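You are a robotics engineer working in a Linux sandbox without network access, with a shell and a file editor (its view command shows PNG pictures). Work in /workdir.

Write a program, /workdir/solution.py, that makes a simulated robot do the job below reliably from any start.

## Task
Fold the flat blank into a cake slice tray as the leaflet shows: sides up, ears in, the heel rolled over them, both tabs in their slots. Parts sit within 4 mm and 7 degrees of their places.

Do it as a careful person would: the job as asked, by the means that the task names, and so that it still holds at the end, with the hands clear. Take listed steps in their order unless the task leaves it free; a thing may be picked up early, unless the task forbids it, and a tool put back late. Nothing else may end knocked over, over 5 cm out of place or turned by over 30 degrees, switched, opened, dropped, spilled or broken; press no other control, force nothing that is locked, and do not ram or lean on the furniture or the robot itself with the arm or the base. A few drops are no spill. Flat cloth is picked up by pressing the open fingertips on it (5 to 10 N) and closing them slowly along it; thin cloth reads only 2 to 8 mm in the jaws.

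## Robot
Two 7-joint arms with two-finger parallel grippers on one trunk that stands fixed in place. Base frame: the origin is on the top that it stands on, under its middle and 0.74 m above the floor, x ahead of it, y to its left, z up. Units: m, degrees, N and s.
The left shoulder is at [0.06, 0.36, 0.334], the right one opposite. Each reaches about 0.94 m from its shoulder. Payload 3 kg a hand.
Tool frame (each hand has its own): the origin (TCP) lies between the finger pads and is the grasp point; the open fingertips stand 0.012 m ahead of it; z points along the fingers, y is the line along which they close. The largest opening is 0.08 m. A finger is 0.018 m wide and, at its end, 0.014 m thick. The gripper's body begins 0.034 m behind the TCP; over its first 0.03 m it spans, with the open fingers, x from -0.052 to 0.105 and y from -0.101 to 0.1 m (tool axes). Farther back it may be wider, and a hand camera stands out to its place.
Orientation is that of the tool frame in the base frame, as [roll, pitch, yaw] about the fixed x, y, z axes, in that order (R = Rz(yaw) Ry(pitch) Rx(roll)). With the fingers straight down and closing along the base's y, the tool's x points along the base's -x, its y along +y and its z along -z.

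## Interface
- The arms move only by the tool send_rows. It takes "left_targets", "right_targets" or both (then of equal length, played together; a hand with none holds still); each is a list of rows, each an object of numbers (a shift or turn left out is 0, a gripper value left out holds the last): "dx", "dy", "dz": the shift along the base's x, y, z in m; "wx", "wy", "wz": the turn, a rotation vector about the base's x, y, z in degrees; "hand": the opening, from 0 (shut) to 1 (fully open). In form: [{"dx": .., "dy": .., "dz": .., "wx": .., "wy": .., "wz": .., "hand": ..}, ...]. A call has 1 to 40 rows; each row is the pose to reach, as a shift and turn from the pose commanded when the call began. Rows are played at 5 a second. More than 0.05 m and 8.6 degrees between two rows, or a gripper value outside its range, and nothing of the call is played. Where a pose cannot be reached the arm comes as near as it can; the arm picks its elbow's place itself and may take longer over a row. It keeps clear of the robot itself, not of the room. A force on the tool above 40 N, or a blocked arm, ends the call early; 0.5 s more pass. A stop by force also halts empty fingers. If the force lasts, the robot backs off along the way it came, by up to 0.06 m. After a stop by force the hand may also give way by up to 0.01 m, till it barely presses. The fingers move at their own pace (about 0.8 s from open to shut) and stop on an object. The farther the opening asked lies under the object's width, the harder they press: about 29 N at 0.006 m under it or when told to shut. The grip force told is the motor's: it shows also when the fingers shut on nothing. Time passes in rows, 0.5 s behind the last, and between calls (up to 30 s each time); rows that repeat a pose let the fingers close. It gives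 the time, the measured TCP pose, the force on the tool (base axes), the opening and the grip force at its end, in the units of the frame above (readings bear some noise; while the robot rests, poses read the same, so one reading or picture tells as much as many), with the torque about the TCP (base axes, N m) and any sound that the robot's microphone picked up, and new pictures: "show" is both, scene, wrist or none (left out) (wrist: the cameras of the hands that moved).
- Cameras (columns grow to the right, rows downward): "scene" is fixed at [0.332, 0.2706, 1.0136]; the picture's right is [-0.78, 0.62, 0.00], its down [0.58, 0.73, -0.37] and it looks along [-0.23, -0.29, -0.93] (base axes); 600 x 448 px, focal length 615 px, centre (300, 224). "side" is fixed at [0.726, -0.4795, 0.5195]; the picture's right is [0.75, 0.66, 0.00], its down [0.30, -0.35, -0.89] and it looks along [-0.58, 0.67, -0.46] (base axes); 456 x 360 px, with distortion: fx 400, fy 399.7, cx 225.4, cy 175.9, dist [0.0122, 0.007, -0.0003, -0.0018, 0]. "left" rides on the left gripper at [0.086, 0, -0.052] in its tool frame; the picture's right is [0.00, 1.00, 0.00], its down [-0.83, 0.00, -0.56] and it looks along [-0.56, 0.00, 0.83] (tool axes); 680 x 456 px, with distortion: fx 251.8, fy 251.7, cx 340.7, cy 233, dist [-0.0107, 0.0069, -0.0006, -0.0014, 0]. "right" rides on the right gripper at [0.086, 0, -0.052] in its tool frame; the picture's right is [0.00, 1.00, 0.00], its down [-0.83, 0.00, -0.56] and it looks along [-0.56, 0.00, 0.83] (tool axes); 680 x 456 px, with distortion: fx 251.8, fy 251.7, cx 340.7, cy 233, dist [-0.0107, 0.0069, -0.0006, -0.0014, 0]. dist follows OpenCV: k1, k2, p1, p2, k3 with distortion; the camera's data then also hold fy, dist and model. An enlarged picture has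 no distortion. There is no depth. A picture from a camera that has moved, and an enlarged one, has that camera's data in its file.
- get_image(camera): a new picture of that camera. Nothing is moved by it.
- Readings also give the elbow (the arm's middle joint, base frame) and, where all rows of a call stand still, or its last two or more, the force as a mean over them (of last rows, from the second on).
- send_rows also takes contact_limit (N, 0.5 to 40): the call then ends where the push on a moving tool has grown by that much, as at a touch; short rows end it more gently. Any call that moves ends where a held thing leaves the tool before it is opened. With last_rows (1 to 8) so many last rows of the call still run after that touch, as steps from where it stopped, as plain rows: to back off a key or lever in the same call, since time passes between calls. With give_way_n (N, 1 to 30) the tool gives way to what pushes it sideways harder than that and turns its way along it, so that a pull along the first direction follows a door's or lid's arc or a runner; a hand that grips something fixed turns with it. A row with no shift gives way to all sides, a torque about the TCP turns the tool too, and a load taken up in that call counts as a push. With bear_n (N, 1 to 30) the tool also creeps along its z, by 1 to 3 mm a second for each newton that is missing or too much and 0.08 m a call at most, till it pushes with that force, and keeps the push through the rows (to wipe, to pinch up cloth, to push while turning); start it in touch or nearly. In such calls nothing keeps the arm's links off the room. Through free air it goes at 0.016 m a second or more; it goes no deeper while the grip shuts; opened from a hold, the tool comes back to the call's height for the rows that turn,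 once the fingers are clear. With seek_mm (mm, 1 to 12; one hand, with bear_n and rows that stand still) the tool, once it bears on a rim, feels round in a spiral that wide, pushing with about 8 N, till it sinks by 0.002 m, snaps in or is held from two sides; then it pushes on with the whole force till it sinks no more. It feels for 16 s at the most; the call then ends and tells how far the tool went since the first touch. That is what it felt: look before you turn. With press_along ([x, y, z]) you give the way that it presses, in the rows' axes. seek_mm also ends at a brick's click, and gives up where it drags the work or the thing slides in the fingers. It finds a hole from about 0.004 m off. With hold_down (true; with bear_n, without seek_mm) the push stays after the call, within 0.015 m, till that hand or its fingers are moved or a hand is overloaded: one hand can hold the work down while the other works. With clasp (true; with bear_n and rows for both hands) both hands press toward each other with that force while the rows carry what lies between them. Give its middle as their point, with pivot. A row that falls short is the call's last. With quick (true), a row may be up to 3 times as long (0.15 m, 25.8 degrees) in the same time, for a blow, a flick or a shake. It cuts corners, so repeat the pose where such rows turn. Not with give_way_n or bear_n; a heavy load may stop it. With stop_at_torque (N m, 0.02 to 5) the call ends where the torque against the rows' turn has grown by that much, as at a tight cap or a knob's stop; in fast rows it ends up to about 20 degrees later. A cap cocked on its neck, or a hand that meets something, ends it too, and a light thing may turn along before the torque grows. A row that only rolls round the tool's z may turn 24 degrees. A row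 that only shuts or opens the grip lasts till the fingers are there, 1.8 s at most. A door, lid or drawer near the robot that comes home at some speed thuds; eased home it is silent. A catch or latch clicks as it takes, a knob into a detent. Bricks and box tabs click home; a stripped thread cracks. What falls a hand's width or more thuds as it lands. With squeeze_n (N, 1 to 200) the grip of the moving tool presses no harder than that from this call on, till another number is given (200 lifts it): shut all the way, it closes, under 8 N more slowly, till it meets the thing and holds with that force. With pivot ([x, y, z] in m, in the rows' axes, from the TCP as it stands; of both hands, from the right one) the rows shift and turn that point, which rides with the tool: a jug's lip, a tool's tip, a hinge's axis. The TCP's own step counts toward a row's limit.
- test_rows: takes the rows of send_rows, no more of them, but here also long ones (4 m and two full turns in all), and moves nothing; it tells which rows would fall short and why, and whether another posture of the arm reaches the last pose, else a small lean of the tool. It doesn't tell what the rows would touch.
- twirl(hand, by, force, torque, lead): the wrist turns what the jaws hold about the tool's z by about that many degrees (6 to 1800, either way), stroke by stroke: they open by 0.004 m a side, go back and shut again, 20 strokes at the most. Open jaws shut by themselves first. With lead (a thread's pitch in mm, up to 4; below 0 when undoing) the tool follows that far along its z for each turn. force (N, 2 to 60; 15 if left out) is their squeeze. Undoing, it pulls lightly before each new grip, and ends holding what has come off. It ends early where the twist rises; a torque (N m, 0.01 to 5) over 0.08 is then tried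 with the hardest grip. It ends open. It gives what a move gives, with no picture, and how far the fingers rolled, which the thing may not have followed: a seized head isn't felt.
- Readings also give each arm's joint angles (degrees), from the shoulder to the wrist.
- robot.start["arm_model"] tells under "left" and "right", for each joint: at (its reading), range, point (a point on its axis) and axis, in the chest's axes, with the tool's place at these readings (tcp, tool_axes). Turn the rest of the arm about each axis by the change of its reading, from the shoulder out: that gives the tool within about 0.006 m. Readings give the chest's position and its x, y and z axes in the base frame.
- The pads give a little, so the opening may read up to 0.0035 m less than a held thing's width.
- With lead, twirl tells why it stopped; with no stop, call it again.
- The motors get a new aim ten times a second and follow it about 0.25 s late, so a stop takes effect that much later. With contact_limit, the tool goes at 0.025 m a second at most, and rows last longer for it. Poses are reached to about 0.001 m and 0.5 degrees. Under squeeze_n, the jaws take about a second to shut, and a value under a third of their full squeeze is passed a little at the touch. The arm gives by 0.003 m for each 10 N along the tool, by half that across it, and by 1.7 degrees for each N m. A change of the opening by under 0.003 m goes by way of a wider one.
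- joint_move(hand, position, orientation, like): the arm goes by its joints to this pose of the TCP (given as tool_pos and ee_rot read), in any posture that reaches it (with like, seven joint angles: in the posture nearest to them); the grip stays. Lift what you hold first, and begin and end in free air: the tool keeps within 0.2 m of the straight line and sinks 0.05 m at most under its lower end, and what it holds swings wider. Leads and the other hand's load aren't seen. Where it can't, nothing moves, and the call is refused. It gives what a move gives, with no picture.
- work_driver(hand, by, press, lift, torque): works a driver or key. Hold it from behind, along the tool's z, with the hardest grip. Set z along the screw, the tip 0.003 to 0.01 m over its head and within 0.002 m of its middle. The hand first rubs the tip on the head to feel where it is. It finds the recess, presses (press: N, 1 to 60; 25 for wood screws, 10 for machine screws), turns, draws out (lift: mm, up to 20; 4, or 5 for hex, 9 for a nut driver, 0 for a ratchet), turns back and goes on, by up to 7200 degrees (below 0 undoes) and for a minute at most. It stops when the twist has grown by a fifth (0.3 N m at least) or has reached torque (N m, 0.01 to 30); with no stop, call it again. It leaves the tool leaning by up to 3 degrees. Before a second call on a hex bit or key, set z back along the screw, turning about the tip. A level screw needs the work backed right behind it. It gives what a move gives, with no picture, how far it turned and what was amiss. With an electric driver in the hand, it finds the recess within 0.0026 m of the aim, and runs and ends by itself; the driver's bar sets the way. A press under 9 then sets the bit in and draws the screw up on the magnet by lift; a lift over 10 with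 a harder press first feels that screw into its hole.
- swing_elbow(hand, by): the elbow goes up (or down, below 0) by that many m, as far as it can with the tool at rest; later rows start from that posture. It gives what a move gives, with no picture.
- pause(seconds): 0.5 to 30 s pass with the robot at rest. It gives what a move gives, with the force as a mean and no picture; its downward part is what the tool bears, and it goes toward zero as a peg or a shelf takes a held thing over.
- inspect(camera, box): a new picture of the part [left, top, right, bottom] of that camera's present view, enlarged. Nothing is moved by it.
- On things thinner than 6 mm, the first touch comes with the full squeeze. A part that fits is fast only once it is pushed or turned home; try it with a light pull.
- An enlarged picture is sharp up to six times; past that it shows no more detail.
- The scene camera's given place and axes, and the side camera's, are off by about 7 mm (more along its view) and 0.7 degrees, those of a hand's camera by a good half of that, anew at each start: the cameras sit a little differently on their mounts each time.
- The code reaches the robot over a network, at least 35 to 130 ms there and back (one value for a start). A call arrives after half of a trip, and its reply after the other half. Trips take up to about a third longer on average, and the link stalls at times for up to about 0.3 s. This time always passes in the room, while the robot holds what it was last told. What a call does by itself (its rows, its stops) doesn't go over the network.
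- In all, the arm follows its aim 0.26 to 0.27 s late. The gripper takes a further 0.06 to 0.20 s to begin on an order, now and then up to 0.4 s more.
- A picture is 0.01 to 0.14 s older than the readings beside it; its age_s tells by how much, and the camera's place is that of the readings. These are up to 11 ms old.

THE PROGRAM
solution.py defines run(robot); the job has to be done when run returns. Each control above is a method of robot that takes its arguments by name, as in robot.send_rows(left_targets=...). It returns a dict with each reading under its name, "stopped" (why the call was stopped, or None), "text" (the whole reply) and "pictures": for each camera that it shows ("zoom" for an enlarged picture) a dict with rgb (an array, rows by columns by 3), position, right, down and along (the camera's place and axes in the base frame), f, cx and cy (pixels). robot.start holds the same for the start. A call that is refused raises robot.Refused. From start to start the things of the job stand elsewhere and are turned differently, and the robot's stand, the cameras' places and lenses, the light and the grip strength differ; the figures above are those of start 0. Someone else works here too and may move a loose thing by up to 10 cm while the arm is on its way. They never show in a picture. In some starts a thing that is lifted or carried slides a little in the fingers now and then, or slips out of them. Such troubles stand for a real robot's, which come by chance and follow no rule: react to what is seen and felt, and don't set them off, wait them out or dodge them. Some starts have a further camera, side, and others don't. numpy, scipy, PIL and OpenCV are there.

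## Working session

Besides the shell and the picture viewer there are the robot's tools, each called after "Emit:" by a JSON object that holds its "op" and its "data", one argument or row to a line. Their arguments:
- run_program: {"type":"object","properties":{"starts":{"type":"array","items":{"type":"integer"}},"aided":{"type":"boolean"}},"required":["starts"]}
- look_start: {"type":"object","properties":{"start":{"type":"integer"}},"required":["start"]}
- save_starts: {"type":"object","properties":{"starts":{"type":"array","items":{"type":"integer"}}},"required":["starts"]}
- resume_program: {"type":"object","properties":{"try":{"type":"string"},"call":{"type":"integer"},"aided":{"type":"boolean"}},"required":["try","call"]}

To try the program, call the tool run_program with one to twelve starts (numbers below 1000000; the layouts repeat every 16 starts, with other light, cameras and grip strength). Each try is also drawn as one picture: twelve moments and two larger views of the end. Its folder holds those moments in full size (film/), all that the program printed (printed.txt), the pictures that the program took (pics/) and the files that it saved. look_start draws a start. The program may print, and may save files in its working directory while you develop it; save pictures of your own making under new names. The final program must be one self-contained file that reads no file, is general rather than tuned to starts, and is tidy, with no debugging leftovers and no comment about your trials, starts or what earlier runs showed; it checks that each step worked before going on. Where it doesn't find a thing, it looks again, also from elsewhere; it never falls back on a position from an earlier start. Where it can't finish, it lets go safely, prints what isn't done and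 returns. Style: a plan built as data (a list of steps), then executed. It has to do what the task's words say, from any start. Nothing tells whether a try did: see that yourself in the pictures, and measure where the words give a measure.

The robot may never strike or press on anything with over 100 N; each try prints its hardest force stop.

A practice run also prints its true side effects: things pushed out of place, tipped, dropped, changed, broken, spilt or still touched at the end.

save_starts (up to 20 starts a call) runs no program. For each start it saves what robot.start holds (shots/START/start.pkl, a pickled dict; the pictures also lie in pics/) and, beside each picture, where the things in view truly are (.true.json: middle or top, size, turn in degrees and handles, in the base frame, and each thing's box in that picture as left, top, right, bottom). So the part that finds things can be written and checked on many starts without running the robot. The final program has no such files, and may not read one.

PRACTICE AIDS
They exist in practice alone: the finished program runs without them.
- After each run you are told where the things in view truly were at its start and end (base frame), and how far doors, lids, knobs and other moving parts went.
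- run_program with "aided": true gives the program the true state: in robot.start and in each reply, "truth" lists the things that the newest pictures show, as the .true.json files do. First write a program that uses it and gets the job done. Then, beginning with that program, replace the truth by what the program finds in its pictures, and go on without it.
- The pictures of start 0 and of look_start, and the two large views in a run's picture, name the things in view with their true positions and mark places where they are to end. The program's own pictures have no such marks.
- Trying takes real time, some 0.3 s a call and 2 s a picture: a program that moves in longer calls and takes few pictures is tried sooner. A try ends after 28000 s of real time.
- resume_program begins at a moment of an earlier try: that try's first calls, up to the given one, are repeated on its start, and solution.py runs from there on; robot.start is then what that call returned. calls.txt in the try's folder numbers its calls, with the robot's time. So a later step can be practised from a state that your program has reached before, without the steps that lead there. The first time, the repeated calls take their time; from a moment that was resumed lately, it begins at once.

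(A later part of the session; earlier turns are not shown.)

View /workdir/view/a.png

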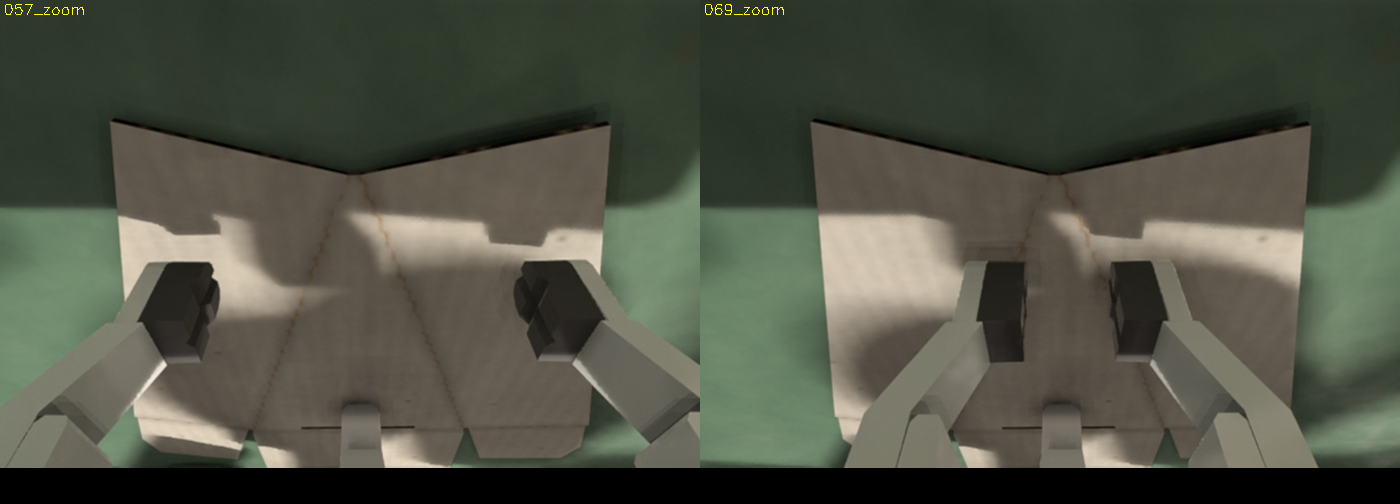

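```bash
cd /workdir; ls; cat dev/lib.py; cat dev/x.py; cat dev/e9.py
```

```text
dev
pics
runs
shots
solution.py
start0
view
import numpy as np, cv2
from scipy.spatial.transform import Rotation as Rot
np.set_printoptions(precision=4,suppress=True,linewidth=200)
HANDS=('left','right')
def unit(v):
    v=np.asarray(v,float); return v/np.linalg.norm(v)
def rot(axis,deg): return Rot.from_rotvec(unit(axis)*np.radians(deg)).as_matrix()
def pose(p,R=np.eye(3)):
    T=np.eye(4);T[:3,:3]=R;T[:3,3]=p;return T
def frame(z,y):
    z=unit(z);y=unit(np.asarray(y,float)-z*np.dot(y,z));return np.column_stack([np.cross(y,z),y,z])
def about(point,axis,deg):
    R=rot(axis,deg);point=np.asarray(point,float);return pose(point-R@point,R)
def shifted(T,d):
    T=T.copy();T[:3,3]+=d;return T
def lerp(A,B,s):
    w=Rot.from_matrix(B[:3,:3]@A[:3,:3].T).as_rotvec()
    return pose(A[:3,3]*(1-s)+B[:3,3]*s,Rot.from_rotvec(w*s).as_matrix()@A[:3,:3])
def dist(A,B):
    return np.linalg.norm(A[:3,3]-B[:3,3]),np.degrees(Rot.from_matrix(B[:3,:3]@A[:3,:3].T).magnitude())
def rpy(T): return Rot.from_matrix(T[:3,:3]).as_euler('xyz',degrees=True)
class Bot:
    def __init__(s,robot):
        s.r=robot;s.last=dict(robot.start);s.cmd={h:s.meas(h) for h in HANDS};s.n=0
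        s.grip={h:None for h in HANDS}
    def meas(s,h):
        return pose(s.last[h+'_tool_pos'],Rot.from_euler('xyz',s.last[h+'_ee_rot'],degrees=True).as_matrix())
    def upd(s,r):
        s.last.update(r);s.n+=1;return r
    def rows(s,h,Ts,gs):
        out=[];C=s.cmd[h]
        for T,g in zip(Ts,gs):
            d=T[:3,3]-C[:3,3];w=np.degrees(Rot.from_matrix(T[:3,:3]@C[:3,:3].T).as_rotvec())
            r=dict(dx=d[0],dy=d[1],dz=d[2],wx=w[0],wy=w[1],wz=w[2]);r={k:float(v) for k,v in r.items()}
            if g is not None:r['hand']=float(np.clip(g/0.08,0,1))
            out.append(r)
        return out
    def play(s,paths,gaps=None,**kw):
        gaps=gaps or {}
        n=max(len(v) for v in paths.values())
        paths={h:list(v)+[v[-1]]*(n-len(v)) for h,v in paths.items()}
        G={h:(list(gaps[h])+[gaps[h][-1]]*(n-len(gaps[h])) if isinstance(gaps.get(h),(list,np.ndarray)) else [gaps.get(h)]*n) for h in paths}
        for i in range(0,n,40):
            a={h+'_targets':s.rows(h,v[i:i+40],G[h][i:i+40]) for h,v in paths.items()}
            r=s.upd(s.r.send_rows(**a,**kw))
            for h,v in paths.items(): s.cmd[h]=v[i:i+40][-1].copy()
            extra=[l for l in r['text'].split('\n') if not l.startswith(('left_','right_','time','chest','right joints','left joints','head pan','stops so far','stopped in'))]
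            if extra or r['stopped']: print('   !',s.n,r['stopped'],extra)
            if r['stopped'] or 'bear_n' in kw:
                for h in paths: s.cmd[h]=s.meas(h)
            if r['stopped']: return r
        return r
    def line(s,A,B,step=0.04,turn=7):
        d,a=dist(A,B);n=max(1,int(np.ceil(max(d/step,a/turn)-1e-9)))
        return [lerp(A,B,(i+1)/n) for i in range(n)]
    def go(s,h,*Ts,gap=None,step=0.04,turn=7,**kw):
        P=[];A=s.cmd[h]
        for T in Ts: P+=s.line(A,T,step,turn);A=T
        return s.play({h:P},{h:gap},**kw)
    def jm(s,h,T,like=None):
        kw={} if like is None else dict(like=[float(x) for x in like])
        r=s.upd(s.r.joint_move(hand=h,position=[float(x) for x in T[:3,3]],orientation=[float(x) for x in rpy(T)],**kw));s.cmd[h]=s.meas(h);return r
    def pic(s,c):
        r=s.upd(s.r.get_image(camera=c));return r['pictures'][c]
    def zoom(s,c,box):
        r=s.upd(s.r.inspect(camera=c,box=[int(x) for x in box]));return r['pictures']['zoom']
    def zoom_at(s,c,P,size=0.15):
        if c in HANDS:
            T=s.meas(c);pic=dict(s.r.start['pictures'][c]) if c in s.r.start.get('pictures',{}) else dict(f=252,cx=340,cy=230)
            pic.update(position=(T@[.086,0,-.052,1])[:3],right=T[:3,:3]@[0,1,0],down=T[:3,:3]@[-.827,0,-.562],along=T[:3,:3]@[-.562,0,.827]);W,H=680,456
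        else:
            if not hasattr(s,'fixed'): s.fixed={}
            if c not in s.fixed: s.fixed[c]=s.r.start['pictures'][c] if c in s.r.start.get('pictures',{}) else s.pic(c)
            pic=s.fixed[c];H,W=pic['rgb'].shape[:2]
        d=np.asarray(P)[:3]-pic['position'];z=d@pic['along'];x=pic['cx']+pic['f']*(d@pic['right'])/z;y=pic['cy']+pic['f']*(d@pic['down'])/z
        w=min(size/2*pic['f']/z,W/2);hh=w*H/W
        x=np.clip(x,w,W-w);y=np.clip(y,hh,H-hh)
        return s.zoom(c,[x-w,y-hh,x+w,y+hh])
    def st(s,tag,h=None,B=None):
        for k in ([h] if h else HANDS):
            M=s.meas(k);e=(M[:3,3]-s.cmd[k][:3,3])*1000;F=np.array(s.last[k+'_ft_force']);p=M[:3,3]
            if B is not None: p=(np.linalg.inv(B)@M)[:3,3];F=B[:3,:3].T@F;e=B[:3,:3].T@e
            print(f"[{s.n}] {tag} {k[0]} p",np.round(p*1000,1),'err',np.round(e,1),round(dist(M,s.cmd[k])[1],1),'F',np.round(F,1),'gap',round(s.last[k+'_finger_gap']*1000,1),s.last[k+'_grip_force'],'q',np.round(s.last[k+'_joint angles']).astype(int))
    def ang(s,tag='',cam='scene'):
        r=s.upd(s.r.get_image(camera=cam));o=[]
        for t in r.get('truth') or []:
            if t['name']=='cake slice blank':o.append(f"base {t['centre']} yaw {t['yaw']} tilt {t['tilt']}")
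            elif 'now' in t and t['name'].startswith('cake'):o.append(f"{''.join(w[0] for w in t['name'][17:].split()).upper()}={t['now']}")
        print(f'[{s.n}] {tag}',' '.join(sorted(o)));return r
def true_blank(truth):
    t=[t for t in truth if t['name']=='cake slice blank'][0]
    R=rot([0,0,1],t['yaw']+90);return pose(np.array([*t['centre'][:2],0])-R@[0.0875,0,0],R)
def arms(S): return {h:Arm(S['arm_model'][h],np.array(S['chest position']),-1 if h=='left' else 1) for h in HANDS}
def dense(Ts,step=0.03,turn=8):
    P=[Ts[0]]
    for A,B in zip(Ts,Ts[1:]):
        d,a=dist(A,B);n=max(1,int(np.ceil(max(d/step,a/turn))));P+=[lerp(A,B,(i+1)/n) for i in range(n)]
    return P
TIP=0.0122
def Hp(u,v,z,s=-1,roll=0,yaw=0,pitch=0):
    R=rot([0,0,1],yaw)@rot([1,0,0],pitch)@rot([0,1,0],roll)@frame([0,0,-1],[s,0,0]);return pose(np.array([u,v,z])-R[:,2]*TIP,R)
def Tp(u,v,z,pitch=0,yaw=0,roll=0):
    R=rot([0,0,1],yaw)@rot([1,0,0],roll)@rot([0,1,0],pitch)@frame([0,0,-1],[0,-1,0]);return pose(np.array([u,v,z])-R[:,2]*TIP,R)
def back(a,q,path):
    tr,m=a.follow(np.radians([q]),dense(path));return np.degrees(tr[0,-1]),m[0]
def blank(b,cam='scene'):
    r=b.ang('',cam);return true_blank(r['truth'])
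def room(a,q):
    s=a.spheres(q);r=s[...,3]
    c=np.minimum(0.56-(abs(s[...,1])+r).max(-1),(s[...,0]-r).min(-1)+0.18)
    return np.minimum(np.minimum(c,apart(s,POLE)),apart(s[...,a.link>=5,:],a.stand))
def choose(a,path,q0):
    path=dense(path);q=a.postures(path[0],800);tr,m=a.follow(q,path);best=[]
    for t,mm in zip(tr,m):
        if mm<4: continue
        c=room(a,t).min();c2=room(a,np.linspace(q0,t[0],20)).min()
        best.append((min(mm,12,c*600,c2*600)-abs(t[0]-q0).sum()*.5,mm,c,c2,t))
    b=max(best,key=lambda b:b[0]);print('posture',np.round(b[:4],3),np.degrees(b[4][[0,-1]]).round().tolist());return np.degrees(b[4][0])
def heel_keys(s=-1): return [Hp(*k,s) for k in((.02,0,0),(.02,0,.08),(-.08,.08,.04),(-.02,.02,.04),(-.08,-.08,.04),(-.02,-.02,.04),(-.15,0,.03),(-.15,0,0),(-.1,0,.08),(-.03,0,.09),(0,0,.065),(.003,0,.016))]
HA=np.radians(17.3)
def settle(b,h,T,n=2):
    """correct the commanded pose till the measured one is T"""
    for i in range(n):
        e=T[:3,3]-b.meas(h)[:3,3]
        if np.abs(e).max()<.0003:break
        b.go(h,shifted(b.cmd[h],e))
    return b.cmd[h][:3,3]-T[:3,3]
def hover(b,h,T,n=5):
    """bring the measured pose to T from above"""
    b.go(h,shifted(T,[0,0,.0015]),step=.004)
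    for i in range(n):
        e=T[:3,3]-b.meas(h)[:3,3]
        if abs(e[2])<.00025 and i:break
        b.go(h,shifted(b.cmd[h],e*[1,1,.8]))
    return b.cmd[h][:3,3]-T[:3,3]
def down_to(b,h,T):
    b.go(h,shifted(T,[0,0,.0008]),step=.004)
    for i in range(4):
        e=b.meas(h)[2,3]-T[2,3]
        if e<.0004:break
        b.go(h,shifted(b.cmd[h],[0,0,-e*.8]))
def pick_edge(b,h,n,N,rise,tag=''):
    kw=dict(bear_n=N,press_along=[float(x) for x in -n])
    b.play({h:[b.cmd[h]]*8},**kw);z=b.meas(h)[2,3]-TIP;M=b.meas(h)
    D=shifted(b.cmd[h],[0,0,-z-.0006]);b.play({h:[D,D,D]+b.line(D,shifted(D,[0,0,.006]),.001)+b.line(shifted(D,[0,0,.006]),shifted(D,[0,0,rise]),.0016)},**kw)
    print(tag,'touch z',round(z*1000,1),'moved in',round((M[:3,3]-b.meas(h)[:3,3])@n*1000,1),'z',round((b.meas(h)[2,3]-TIP)*1000,1),'F',np.round(b.last[h+'_ft_force'],1))
def run(robot):
    b=Bot(robot);H,T='right','left'
    B=pose([.1425,-.0354,0],rot([0,0,1],29))
    b.go(T,B@Tp(.21,0,.15),gap=0)
    for k in(1,-1):
        b.go(H,B@Hp(-.01,-k*.018,.008));b.go(H,B@Hp(-.01,-k*.018,-.004,roll=.5),step=.002)
        n=np.array([np.sin(HA),k*np.cos(HA),0]);a=np.array([-np.cos(HA),k*np.sin(HA),0]);O=np.array([.175,0,0])+a*.02
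        P=lambda r,z:B@Tp(*(O+n*(r+.014)+[0,0,z]),yaw=-k*17.3)
        S=B@pose(O,np.column_stack([np.cross(n,[0,0,1]),n,[0,0,1]]))
        b.go(T,P(.07,.08),P(.065,.006));down_to(b,T,P(.065,.0005))
        pick_edge(b,T,B[:3,:3]@n,5,.036);b.ang('lift','left')
        b.go(T,P(.066,.036),P(.064,.006),step=.02);b.ang('rest','left')
        W=[(.0585,.009),(.056,.015),(.0515,.024),(.046,.032),(.038,.039),(.02,.044),(0,.044)]
        b.go(T,*[P(*w) for w in W[:4]],step=.003);b.st('arc',T,S);b.ang('','left')
        b.go(T,*[P(*w) for w in W[4:]],P(-.016,.042),step=.004);b.st('arc',T,S);b.ang('','left')
        b.go(T,P(.04,.044),P(.04,.08),step=.01);b.ang('','left')
        b.go(H,shifted(b.cmd[H],[0,0,.012]))
    b.go(H,B@Hp(-.02,0,.008));b.go(H,B@Hp(-.02,0,-.002,roll=.5),step=.002)
    b.go(T,B@Tp(.21,0,.08),B@Tp(.21,0,.018),gap=.08);b.go(T,B@Tp(.155,0,.018),step=.008);b.st('in',T,B);b.ang('','left')
    b.zoom_at('left',B@[.13,0,0.03,1],.2)
    for g in(.05,.036,.03,.026,.022):
        b.play({T:[b.cmd[T]]*3},{T:g});b.st('close',T,B);b.ang('','left')
    b.zoom_at('left',B@[.13,0,0.03,1],.2)
```

```bash
cd /workdir; cat dev/arm.py; cat dev/mk.sh dev/p.sh dev/m.py dev/dry.py dev/base.py dev/rect.py
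```

```text
def chain(*capsules):
    """Spheres (x, y, z, r) along capsules (one end, other end, r)."""
    out = []
    for a, b, r in capsules:
        n = int(np.ceil(np.linalg.norm(np.subtract(b, a)) / (0.8 * r))) + 1
        out += [[*p, r] for p in np.linspace(a, b, n)]
    return np.array(out)


def apart(A, B):
    """Least distance between two sets of spheres, for each leading index."""
    d = np.linalg.norm(A[..., :, None, :3] - B[..., None, :, :3], axis=-1)
    return (d - A[..., :, None, 3] - B[..., None, :, 3]).min(axis=(-1, -2))


HAND = chain(((0, 0, -.15), (0, 0, -.135), .045), ((0, -.07, -.128), (0, .07, -.128), .025),
             ((0, -.082, -.056), (0, .082, -.056), .024), ((0, -.08, -.09), (0, .08, -.09), .025),
             ((-.04, 0, -.06), (-.04, 0, -.072), .021), ((.03, 0, -.094), (.07, 0, -.077), .011),
             ((.089, 0, -.069), (.089, 0, -.069), .02), ((0, -.045, -.01), (0, .045, -.01), .016))
POLE = chain(((0, 0, .01), (0, 0, .04), .05), ((-.07, 0, .1), (.05, 0, .1), .03),
             ((0, 0, .1), (-.18, 0, .85), .022), ((-.12, 0, .88), (-.08, 0, .88), .06))


class Arm:
    """Kinematics and outline of one arm; q is an array (..., 7) of joint angles in radians."""

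    def __init__(self, model, chest, side):
        self.at = np.radians(model['at'])
        self.lo, self.hi = np.radians(np.array(model['range']).T)
        self.points = np.array(model['point']) + chest
        self.axes = np.array([unit(a) for a in model['axis']])
        self.skew = np.cross(np.eye(3), self.axes[:, None])
        self.tool = pose(np.array(model['tcp']) + chest, Rot.from_matrix(np.array(model['tool_axes']).T).as_matrix())
        s, (x, y, _) = side, self.points[0]
        upright = {1: chain(((0, -.065, 0), (0, .065, 0), .06), ((0, 0, 0), (0, 0, .22), .06)),
                   2: chain(((0, 0, .22), (.0825, .03 * s, .316), .06)),
                   3: chain(((.0825, -.06, .316), (.0825, .06, .316), .055), ((.0825, -.03 * s, .316), (0, 0, .42), .056)),
                   4: chain(((0, 0, .42), (0, .01 * s, .48), .056), ((0, .04 * s, .52), (0, .08 * s, .59), .038),
                            ((0, .085 * s, .6), (0, .08 * s, .7), .046)),
                   5: chain(((0, 0, .7), (0, .05 * s, .7), .05), ((0, 0, .7), (-.088, 0, .7), .048),
                            ((-.088, 0, .675), (-.088, 0, .76), .046))}
        zero = self.links(np.zeros(7))
        parts = [(k, np.linalg.inv(zero[k]) @ pose(self.points[0]), S) for k, S in upright.items()] + [(6, self.tool, HAND)]
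        self.link = np.concatenate([[k] * len(S) for k, _, S in parts])
        self.centres = np.vstack([np.c_[S[:, :3], np.ones(len(S))] @ T.T for _, T, S in parts])
        self.radii = np.concatenate([S[:, 3] for _, _, S in parts])
        self.stand = chain(((x - .06, y, .02), (x - .01, y, .02), .095), ((x, y, .08), (x, y, .3), .068))

    def links(self, q):
        d = (q - self.at)[..., None, None]
        R = np.eye(3) + np.sin(d) * self.skew + (1 - np.cos(d)) * (self.skew @ self.skew)
        E = np.zeros(q.shape + (4, 4))
        E[..., :3, :3], E[..., 3, 3] = R, 1
        E[..., :3, 3] = self.points - (R @ self.points[..., None])[..., 0]
        for i in range(1, 7):
            E[..., i, :, :] = E[..., i - 1, :, :] @ E[..., i, :, :]
        return E

    def place(self, q):
        return self.links(q)[..., 6, :, :] @ self.tool

    def solve(self, q, T, rounds=8):
        """The least joint motion from each q to the pose T, as the rows move the arm, and what is left over."""
        for i in range(rounds + 1):
            E = self.links(q)
            C = E[:, 6] @ self.tool
            e = np.c_[T[..., :3, 3] - C[:, :3, 3], Rot.from_matrix(T[..., :3, :3] @ C[:, :3, :3].transpose(0, 2, 1)).as_rotvec()]
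            left = np.linalg.norm(e, axis=1)
            if i == rounds or left.max() < 2e-4:
                return q, left
            a = (E[..., :3, :3] @ self.axes[..., None])[..., 0]
            p = (E[..., :3, :3] @ self.points[..., None])[..., 0] + E[..., :3, 3]
            J = np.concatenate([np.cross(a, C[:, None, :3, 3] - p), a], axis=2)
            d = (J @ np.linalg.solve(J.transpose(0, 2, 1) @ J + 1e-5 * np.eye(6), e[..., None]))[..., 0]
            q = np.clip(q + d * np.minimum(1, 0.4 / (np.abs(d).max(axis=1, keepdims=True) + 1e-9)), self.lo, self.hi)

    def margin(self, q):
        return np.degrees(np.minimum(q - self.lo, self.hi - q).min(axis=-1))

    def spheres(self, q):
        P = (self.links(q)[..., self.link, :3, :] @ self.centres[..., None])[..., 0]
        return np.concatenate([P, np.broadcast_to(self.radii[:, None], P.shape[:-1] + (1,))], axis=-1)

    def postures(self, T, seeds=400):
        """Clearly different postures that reach the pose T."""
        q = self.lo + (self.hi - self.lo) * np.random.default_rng(0).uniform(.05, .95, (seeds, 7))
        q, left = self.solve(q, T, 40)
        found = []
        for p in sorted(q[(left < 1e-3) & (self.margin(q) > 4)], key=lambda p: -self.margin(p)):
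            if all(np.abs(p - other).max() > 0.15 for other in found):
                found.append(p)
        return np.array(found).reshape(-1, 7)

    def follow(self, q, path):
        """Joint angles (start, pose, 7) along a path from each start posture, and each one's least margin in degrees."""
        track, margin = [], self.margin(q)
        for T in path:
            before = q
            q, left = self.solve(q, T)
            smooth = (left < 1e-3) & (np.abs(q - before).max(axis=1) < 0.6)
            margin = np.minimum(margin, np.where(smooth, self.margin(q), -1))
            track.append(q)
        return np.stack(track, axis=1), margin
#!/bin/bash
cd /workdir; cat dev/lib.py dev/arm.py dev/x.py "$@" > solution.py
#!/bin/bash
f=$(ls -td /workdir/runs/*/ | head -1); sed -E 's/ q \[.*//; s/ base \[/ [/; s/ tilt 0//; s/ (HW|IW|WT|LE|RE|LS|RS)=-?0\.[0-4]//g' $f/printed.txt | cut -c1-${1:-150}
#!/usr/bin/env python3
"""montage: m.py run-substring cols width idx...  (pictures of a run)"""
import sys,glob,cv2,numpy as np,os
runs=sorted(glob.glob('/workdir/runs/*'),key=os.path.getmtime)
run=runs[-1] if sys.argv[1]=='last' else [r for r in runs if os.path.basename(r).startswith(sys.argv[1])][-1]
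cols=int(sys.argv[2]);W=int(sys.argv[3])
fs=sorted(glob.glob(run+'/pics/*.png'));fs=[f for f in fs if not os.path.basename(f).startswith('000')]
sel=sys.argv[4:]
if sel and sel[0]=='film': fs=sorted(glob.glob(run+'/film/*.png'));sel=sel[1:]
if sel and sel[0]=='own': fs=sorted(glob.glob(run+'/*.png')+glob.glob(run+'/*/own*.png'));fs=[f for f in fs if 'film' not in f];sel=sel[1:]
if sel and not sel[0][0].isdigit() and sel[0][0] not in '-:': fs=[f for f in fs if sel[0] in os.path.basename(f)];sel=sel[1:]
if sel:
    o=[]
    for s in sel:
        o+=eval(f'fs[{s}]') if ':' in s else [fs[int(s)]]
    fs=o
print(run,[os.path.basename(f) for f in fs])
H=int(W*0.72);ims=[]
for f in fs:
    im=cv2.imread(f);k=min(W/im.shape[1],H/im.shape[0]);im=cv2.resize(im,None,fx=k,fy=k,interpolation=cv2.INTER_AREA if k<1 else cv2.INTER_CUBIC)
    o=np.zeros((H,W,3),np.uint8);o[:im.shape[0],:im.shape[1]]=im[:H,:W];cv2.putText(o,os.path.basename(f)[:-4],(3,14),0,0.5,(0,255,255),1);ims.append(o)
while len(ims)%cols: ims.append(np.zeros((H,W,3),np.uint8))
cv2.imwrite('/workdir/view/a.png',np.vstack([np.hstack(ims[i:i+cols]) for i in range(0,len(ims),cols)]))
#!/usr/bin/env python3
"""Kinematic dry run of solution.py on a saved start."""
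import sys,pickle,json,io,contextlib
exec(open('/workdir/dev/base.py').read())
class Fake:
    class Refused(Exception):pass
    def __init__(s,n):
        s.start=start(n)
        s.start['truth']=json.load(open(f'/workdir/shots/{n}/pics/000_scene.true.json'))['things']
        s.A=arms(s.start)
        s.q={h:s.A[h].at.copy() for h in HANDS};s.cmd={h:s.A[h].place(s.q[h]) for h in HANDS};s.gap={h:.08 for h in HANDS};s.n=0
    def reply(s):
        s.n+=1;r=dict(s.start);r['text']=''
        for h in HANDS:
            T=s.A[h].place(s.q[h]);r[h+'_tool_pos']=list(T[:3,3]);r[h+'_ee_rot']=list(rpy(T));r[h+'_joint angles']=list(np.degrees(s.q[h]));r[h+'_finger_gap']=s.gap[h]
        r['pictures']=dict(r['pictures'],zoom=r['pictures']['scene']);return r
    def joint_move(s,hand,position,orientation,like=None):
        T=pose(position,Rot.from_euler('xyz',orientation,degrees=True).as_matrix())
        q,e=s.A[hand].solve(np.radians([like]) if like else s.q[hand][None],T,40);s.q[hand]=q[0];s.cmd[hand]=T;return s.reply()
    def send_rows(s,**k):
        for h in HANDS:
            C=s.cmd[h].copy();worst=0;lim=99
            for r in k.get(h+'_targets',[]):
                T=pose(C[:3,3]+[r['dx'],r['dy'],r['dz']],Rot.from_rotvec(np.radians([r['wx'],r['wy'],r['wz']])).as_matrix()@C[:3,:3])
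                q,e=s.A[h].solve(s.q[h][None],T,20);s.q[h]=q[0];s.cmd[h]=T;worst=max(worst,e[0])
                lim=min(lim,s.A[h].margin(q[0]))
                if 'hand' in r:s.gap[h]=r['hand']*.08
            if worst>1e-3 or lim<4: print('DRY',s.n+1,h,'err',round(worst,4),'margin',round(lim,1),np.degrees(s.q[h]).round(),file=sys.stderr)
        return s.reply()
    def __getattr__(s,k): return lambda **kw: s.reply()
if __name__=='__main__':
    g={};exec(open('/workdir/solution.py').read(),g)
    f=Fake(int(sys.argv[1]))
    if len(sys.argv)>2: g['run'](f)
    else:
        with contextlib.redirect_stdout(io.StringIO()): g['run'](f)
    print('end',{h:np.degrees(f.q[h]).round() for h in HANDS})
exec(open('/workdir/dev/lib.py').read());exec(open('/workdir/dev/arm.py').read())
import pickle,json,time
def start(n): return pickle.load(open(f'/workdir/shots/{n}/start.pkl','rb'))
def arms(S): return {h:Arm(S['arm_model'][h],np.array(S['chest position']),-1 if h=='left' else 1) for h in HANDS}
def dense(Ts,step=0.03,turn=8):
    P=[Ts[0]]
    for A,B in zip(Ts,Ts[1:]):
        d,a=dist(A,B);n=max(1,int(np.ceil(max(d/step,a/turn))));P+=[lerp(A,B,(i+1)/n) for i in range(n)]
    return P
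exec(open('/workdir/dev/lib.py').read())
import json
def load(f):
    p=json.load(open(f+'.json'));p={k:np.array(v) if isinstance(v,list) else v for k,v in p.items()};p['rgb']=cv2.imread(f+'.png')[:,:,::-1].copy();return p
def project(p,P):
    d=np.asarray(P)-p['position'];z=d@p['along'];x=d@p['right']/z;y=d@p['down']/z
    if 'dist' in p:
        k1,k2,p1,p2,k3=p['dist'];r=x*x+y*y;k=1+k1*r+k2*r*r+k3*r**3
        x,y=x*k+2*p1*x*y+p2*(r+2*x*x),y*k+p1*(r+2*y*y)+2*p2*x*y
    return np.stack([p['cx']+p['f']*x,p['cy']+p.get('fy',p['f'])*y],-1)
def rectify(p,B,u0,u1,v0,v1,res,z=0.0015):
    U,V=np.meshgrid(np.arange(u0,u1,res),np.arange(v1,v0,-res))
    P=np.stack([U,V,U*0+z],-1)@B[:3,:3].T+B[:3,3];m=project(p,P).astype(np.float32)
    return cv2.remap(p['rgb'],m[...,0],m[...,1],cv2.INTER_CUBIC)
```

```bash
cd /workdir; ls runs view pics shots/0 shots/0/pics start0/pics; cat shots/0/pics/000_scene.true.json | head -120; cat runs/024*/printed.txt | tail -40 | cut -c1-220
```

```text
pics:

runs:
002_start14
003_start10
004_start10
005_start10
006_start10
007_start12
008_start12
009_start12
010_start10
011_start10
012_start12
013_start12
014_start12
015_start12
016_start12
017_start12
018_start12
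019_start12
020_start12
021_start12
022_start12
023_start12
024_start12

shots/0:
pics
start.pkl

shots/0/pics:
000_left.json
000_left.png
000_left.true.json
000_right.json
000_right.png
000_right.true.json
000_scene.json
000_scene.png
000_scene.true.json
000_side.json
000_side.png
000_side.true.json

start0/pics:
000_left.json
000_left.png
000_right.json
000_right.png
000_scene.json
000_scene.png
000_side.json
000_side.png

view:
a.png
all_scene.png
all_side.png
b.png
{"time_s": 0.0, "things": [{"name": "cake slice blank", "centre": [0.193, 0.028, 0.001], "size": [0.112, 0.175, 0.002], "yaw": -153.0, "tilt": 0, "foot_top_z": [0.0, 0.002], "box": [227, 273, 334, 346]}, {"name": "letter k block", "centre": [0.23, 0.48, 0.012], "size": [0.021, 0.028, 0.023], "yaw": 98.0, "tilt": 0, "foot_top_z": [0.0, 0.023]}, {"name": "cake slice blank left ear", "centre": [0.229, 0.157, 0.001], "handles": [[0.215, 0.17, 0.001]], "moves": "turns", "axis": [0.99, 0.17, 0.0], "pivot": [0.234, 0.134, 0.001], "now": -0.0, "shut_open": [107.0, 0.0], "box": [283, 346, 327, 387]}, {"name": "cake slice blank left side", "centre": [0.249, 0.045, 0.001], "moves": "turns", "axis": [0.17, -0.99, 0.0], "pivot": [0.22, 0.04, 0.001], "now": -0.0, "shut_open": [90.0, 0.0], "box": [202, 275, 307, 373]}, {"name": "letter b block", "centre": [0.22, 0.55, 0.012], "size": [0.018, 0.028, 0.023], "yaw": 84.0, "tilt": 0, "foot_top_z": [0.0, 0.023]}]} touch z 0.3 moved in 21.4 z 35.1 F [-0.1  0.5 -0.2]
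[10] lift HW=-0.0 IW=-0.0 LE=0.0 LS=-0.0 RE=0.0 RS=0.0 WT=0.2 base [0.22, 0.007, 0.001] yaw -61.0 tilt 0
[12] rest HW=-0.0 IW=-0.0 LE=0.0 LS=-0.0 RE=0.0 RS=0.0 WT=0.2 base [0.22, 0.007, 0.001] yaw -61.0 tilt 0
[13] arc l p [ 0.5 60.4 44.5] err [0.5 0.4 0.3] 0.1 F [ 0.4 -0.2  0.4] gap 0.0 31.3 q [  64   10   -7  166   20    3 -131]
[14]  HW=-0.0 IW=-0.0 LE=0.0 LS=0.0 RE=0.0 RS=0.0 WT=0.2 base [0.22, 0.007, 0.001] yaw -61.0 tilt 0
[15] arc l p [ 0.5 -1.5 54.3] err [0.5 0.5 0.1] 0.1 F [-0.7  0.4 -0.5] gap 0.0 31.9 q [  73   13  -14  157   16   10 -124]
[16]  HW=-0.0 IW=-0.0 LE=0.0 LS=0.0 RE=0.0 RS=0.0 WT=0.2 base [0.22, 0.007, 0.001] yaw -61.0 tilt 0
[18]  HW=-0.0 IW=-0.0 LE=0.0 LS=0.0 RE=0.0 RS=0.0 WT=0.3 base [0.22, 0.007, 0.001] yaw -61.0 tilt 0
 touch z 1.3 moved in 13.0 z 34.7 F [0.5 0.5 0.1]
[27] lift HW=-0.0 IW=-0.0 LE=0.0 LS=0.0 RE=0.0 RS=5.0 WT=0.3 base [0.218, 0.01, 0.001] yaw -60.0 tilt 0
[29] rest HW=-0.0 IW=-0.0 LE=0.0 LS=0.0 RE=0.0 RS=5.0 WT=0.3 base [0.218, 0.01, 0.001] yaw -60.0 tilt 0
[30] arc l p [-0.  60.8 43.6] err [-0.   0.8 -0.6] 0.3 F [0.1 0.8 0.2] gap 0.0 32.2 q [ 35  22  16 144 -20  16 -65]
[31]  HW=-0.0 IW=-0.0 LE=0.0 LS=0.0 RE=0.0 RS=5.0 WT=0.3 base [0.219, 0.01, 0.001] yaw -60.0 tilt 0
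[32] arc l p [ 0.8 -1.8 54.5] err [0.8 0.2 0.3] 0.3 F [-0.5  0.4 -0.5] gap 0.0 32.1 q [ 34  14  18 156 -20  12 -64]
[33]  HW=-0.0 IW=-0.0 LE=0.0 LS=0.0 RE=0.0 RS=5.0 WT=0.3 base [0.219, 0.01, 0.001] yaw -60.0 tilt 0
[35]  HW=-0.0 IW=0.0 LE=0.0 LS=0.0 RE=0.0 RS=5.0 WT=0.3 base [0.219, 0.009, 0.001] yaw -60.0 tilt 0
[40] in l p [154.9  -0.   29.9] err [-0.1 -0.  -0.3] 0.2 F [ 0.3 -0.6  0.3] gap 79.7 0.1 q [ 38  19  11 155 -27   8 -76]
[41]  HW=-0.0 IW=0.1 LE=0.0 LS=0.0 RE=0.0 RS=5.0 WT=-0.0 base [0.219, 0.009, 0.001] yaw -60.0 tilt 0
[43] close l p [155.1  -0.1  29.9] err [ 0.1 -0.1 -0.3] 0.2 F [-0.8 -1.  -0.1] gap 49.6 0.0 q [ 38  19  11 155 -26   8 -76]
[44]  HW=-0.0 IW=0.1 LE=0.0 LS=0.0 RE=0.0 RS=5.0 WT=-0.0 base [0.219, 0.009, 0.001] yaw -60.0 tilt 0
[45] close l p [155.1  -0.1  29.9] err [ 0.1 -0.1 -0.3] 0.2 F [-0.  -0.2  1. ] gap 35.8 0.1 q [ 38  19  11 155 -26   8 -76]
[46]  HW=-0.0 IW=0.1 LE=0.0 LS=0.0 RE=0.0 RS=5.0 WT=-0.0 base [0.219, 0.009, 0.001] yaw -60.0 tilt 0
[47] close l p [155.1  -0.1  29.9] err [ 0.1 -0.1 -0.3] 0.2 F [-0.2  0.   0.8] gap 29.7 0.0 q [ 38  19  11 155 -26   8 -76]
[48]  HW=-0.0 IW=0.1 LE=0.0 LS=0.0 RE=0.0 RS=5.0 WT=-0.0 base [0.219, 0.009, 0.001] yaw -60.0 tilt 0
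[49] close l p [155.1  -0.1  29.9] err [ 0.1 -0.1 -0.3] 0.2 F [-0.8 -0.   0.2] gap 25.7 0.1 q [ 38  19  11 155 -26   8 -76]
[50]  HW=-0.0 IW=0.1 LE=0.0 LS=0.0 RE=0.0 RS=5.0 WT=-0.0 base [0.219, 0.009, 0.001] yaw -60.0 tilt 0
[51] close l p [155.1  -0.1  29.9] err [ 0.1 -0.1 -0.3] 0.2 F [-0.3  0.5 -0.2] gap 21.6 0.1 q [ 38  19  11 155 -26   8 -76]
[52]  HW=-0.0 IW=0.1 LE=0.0 LS=0.0 RE=0.0 RS=5.0 WT=-0.0 base [0.219, 0.009, 0.001] yaw -60.0 tilt 0
```

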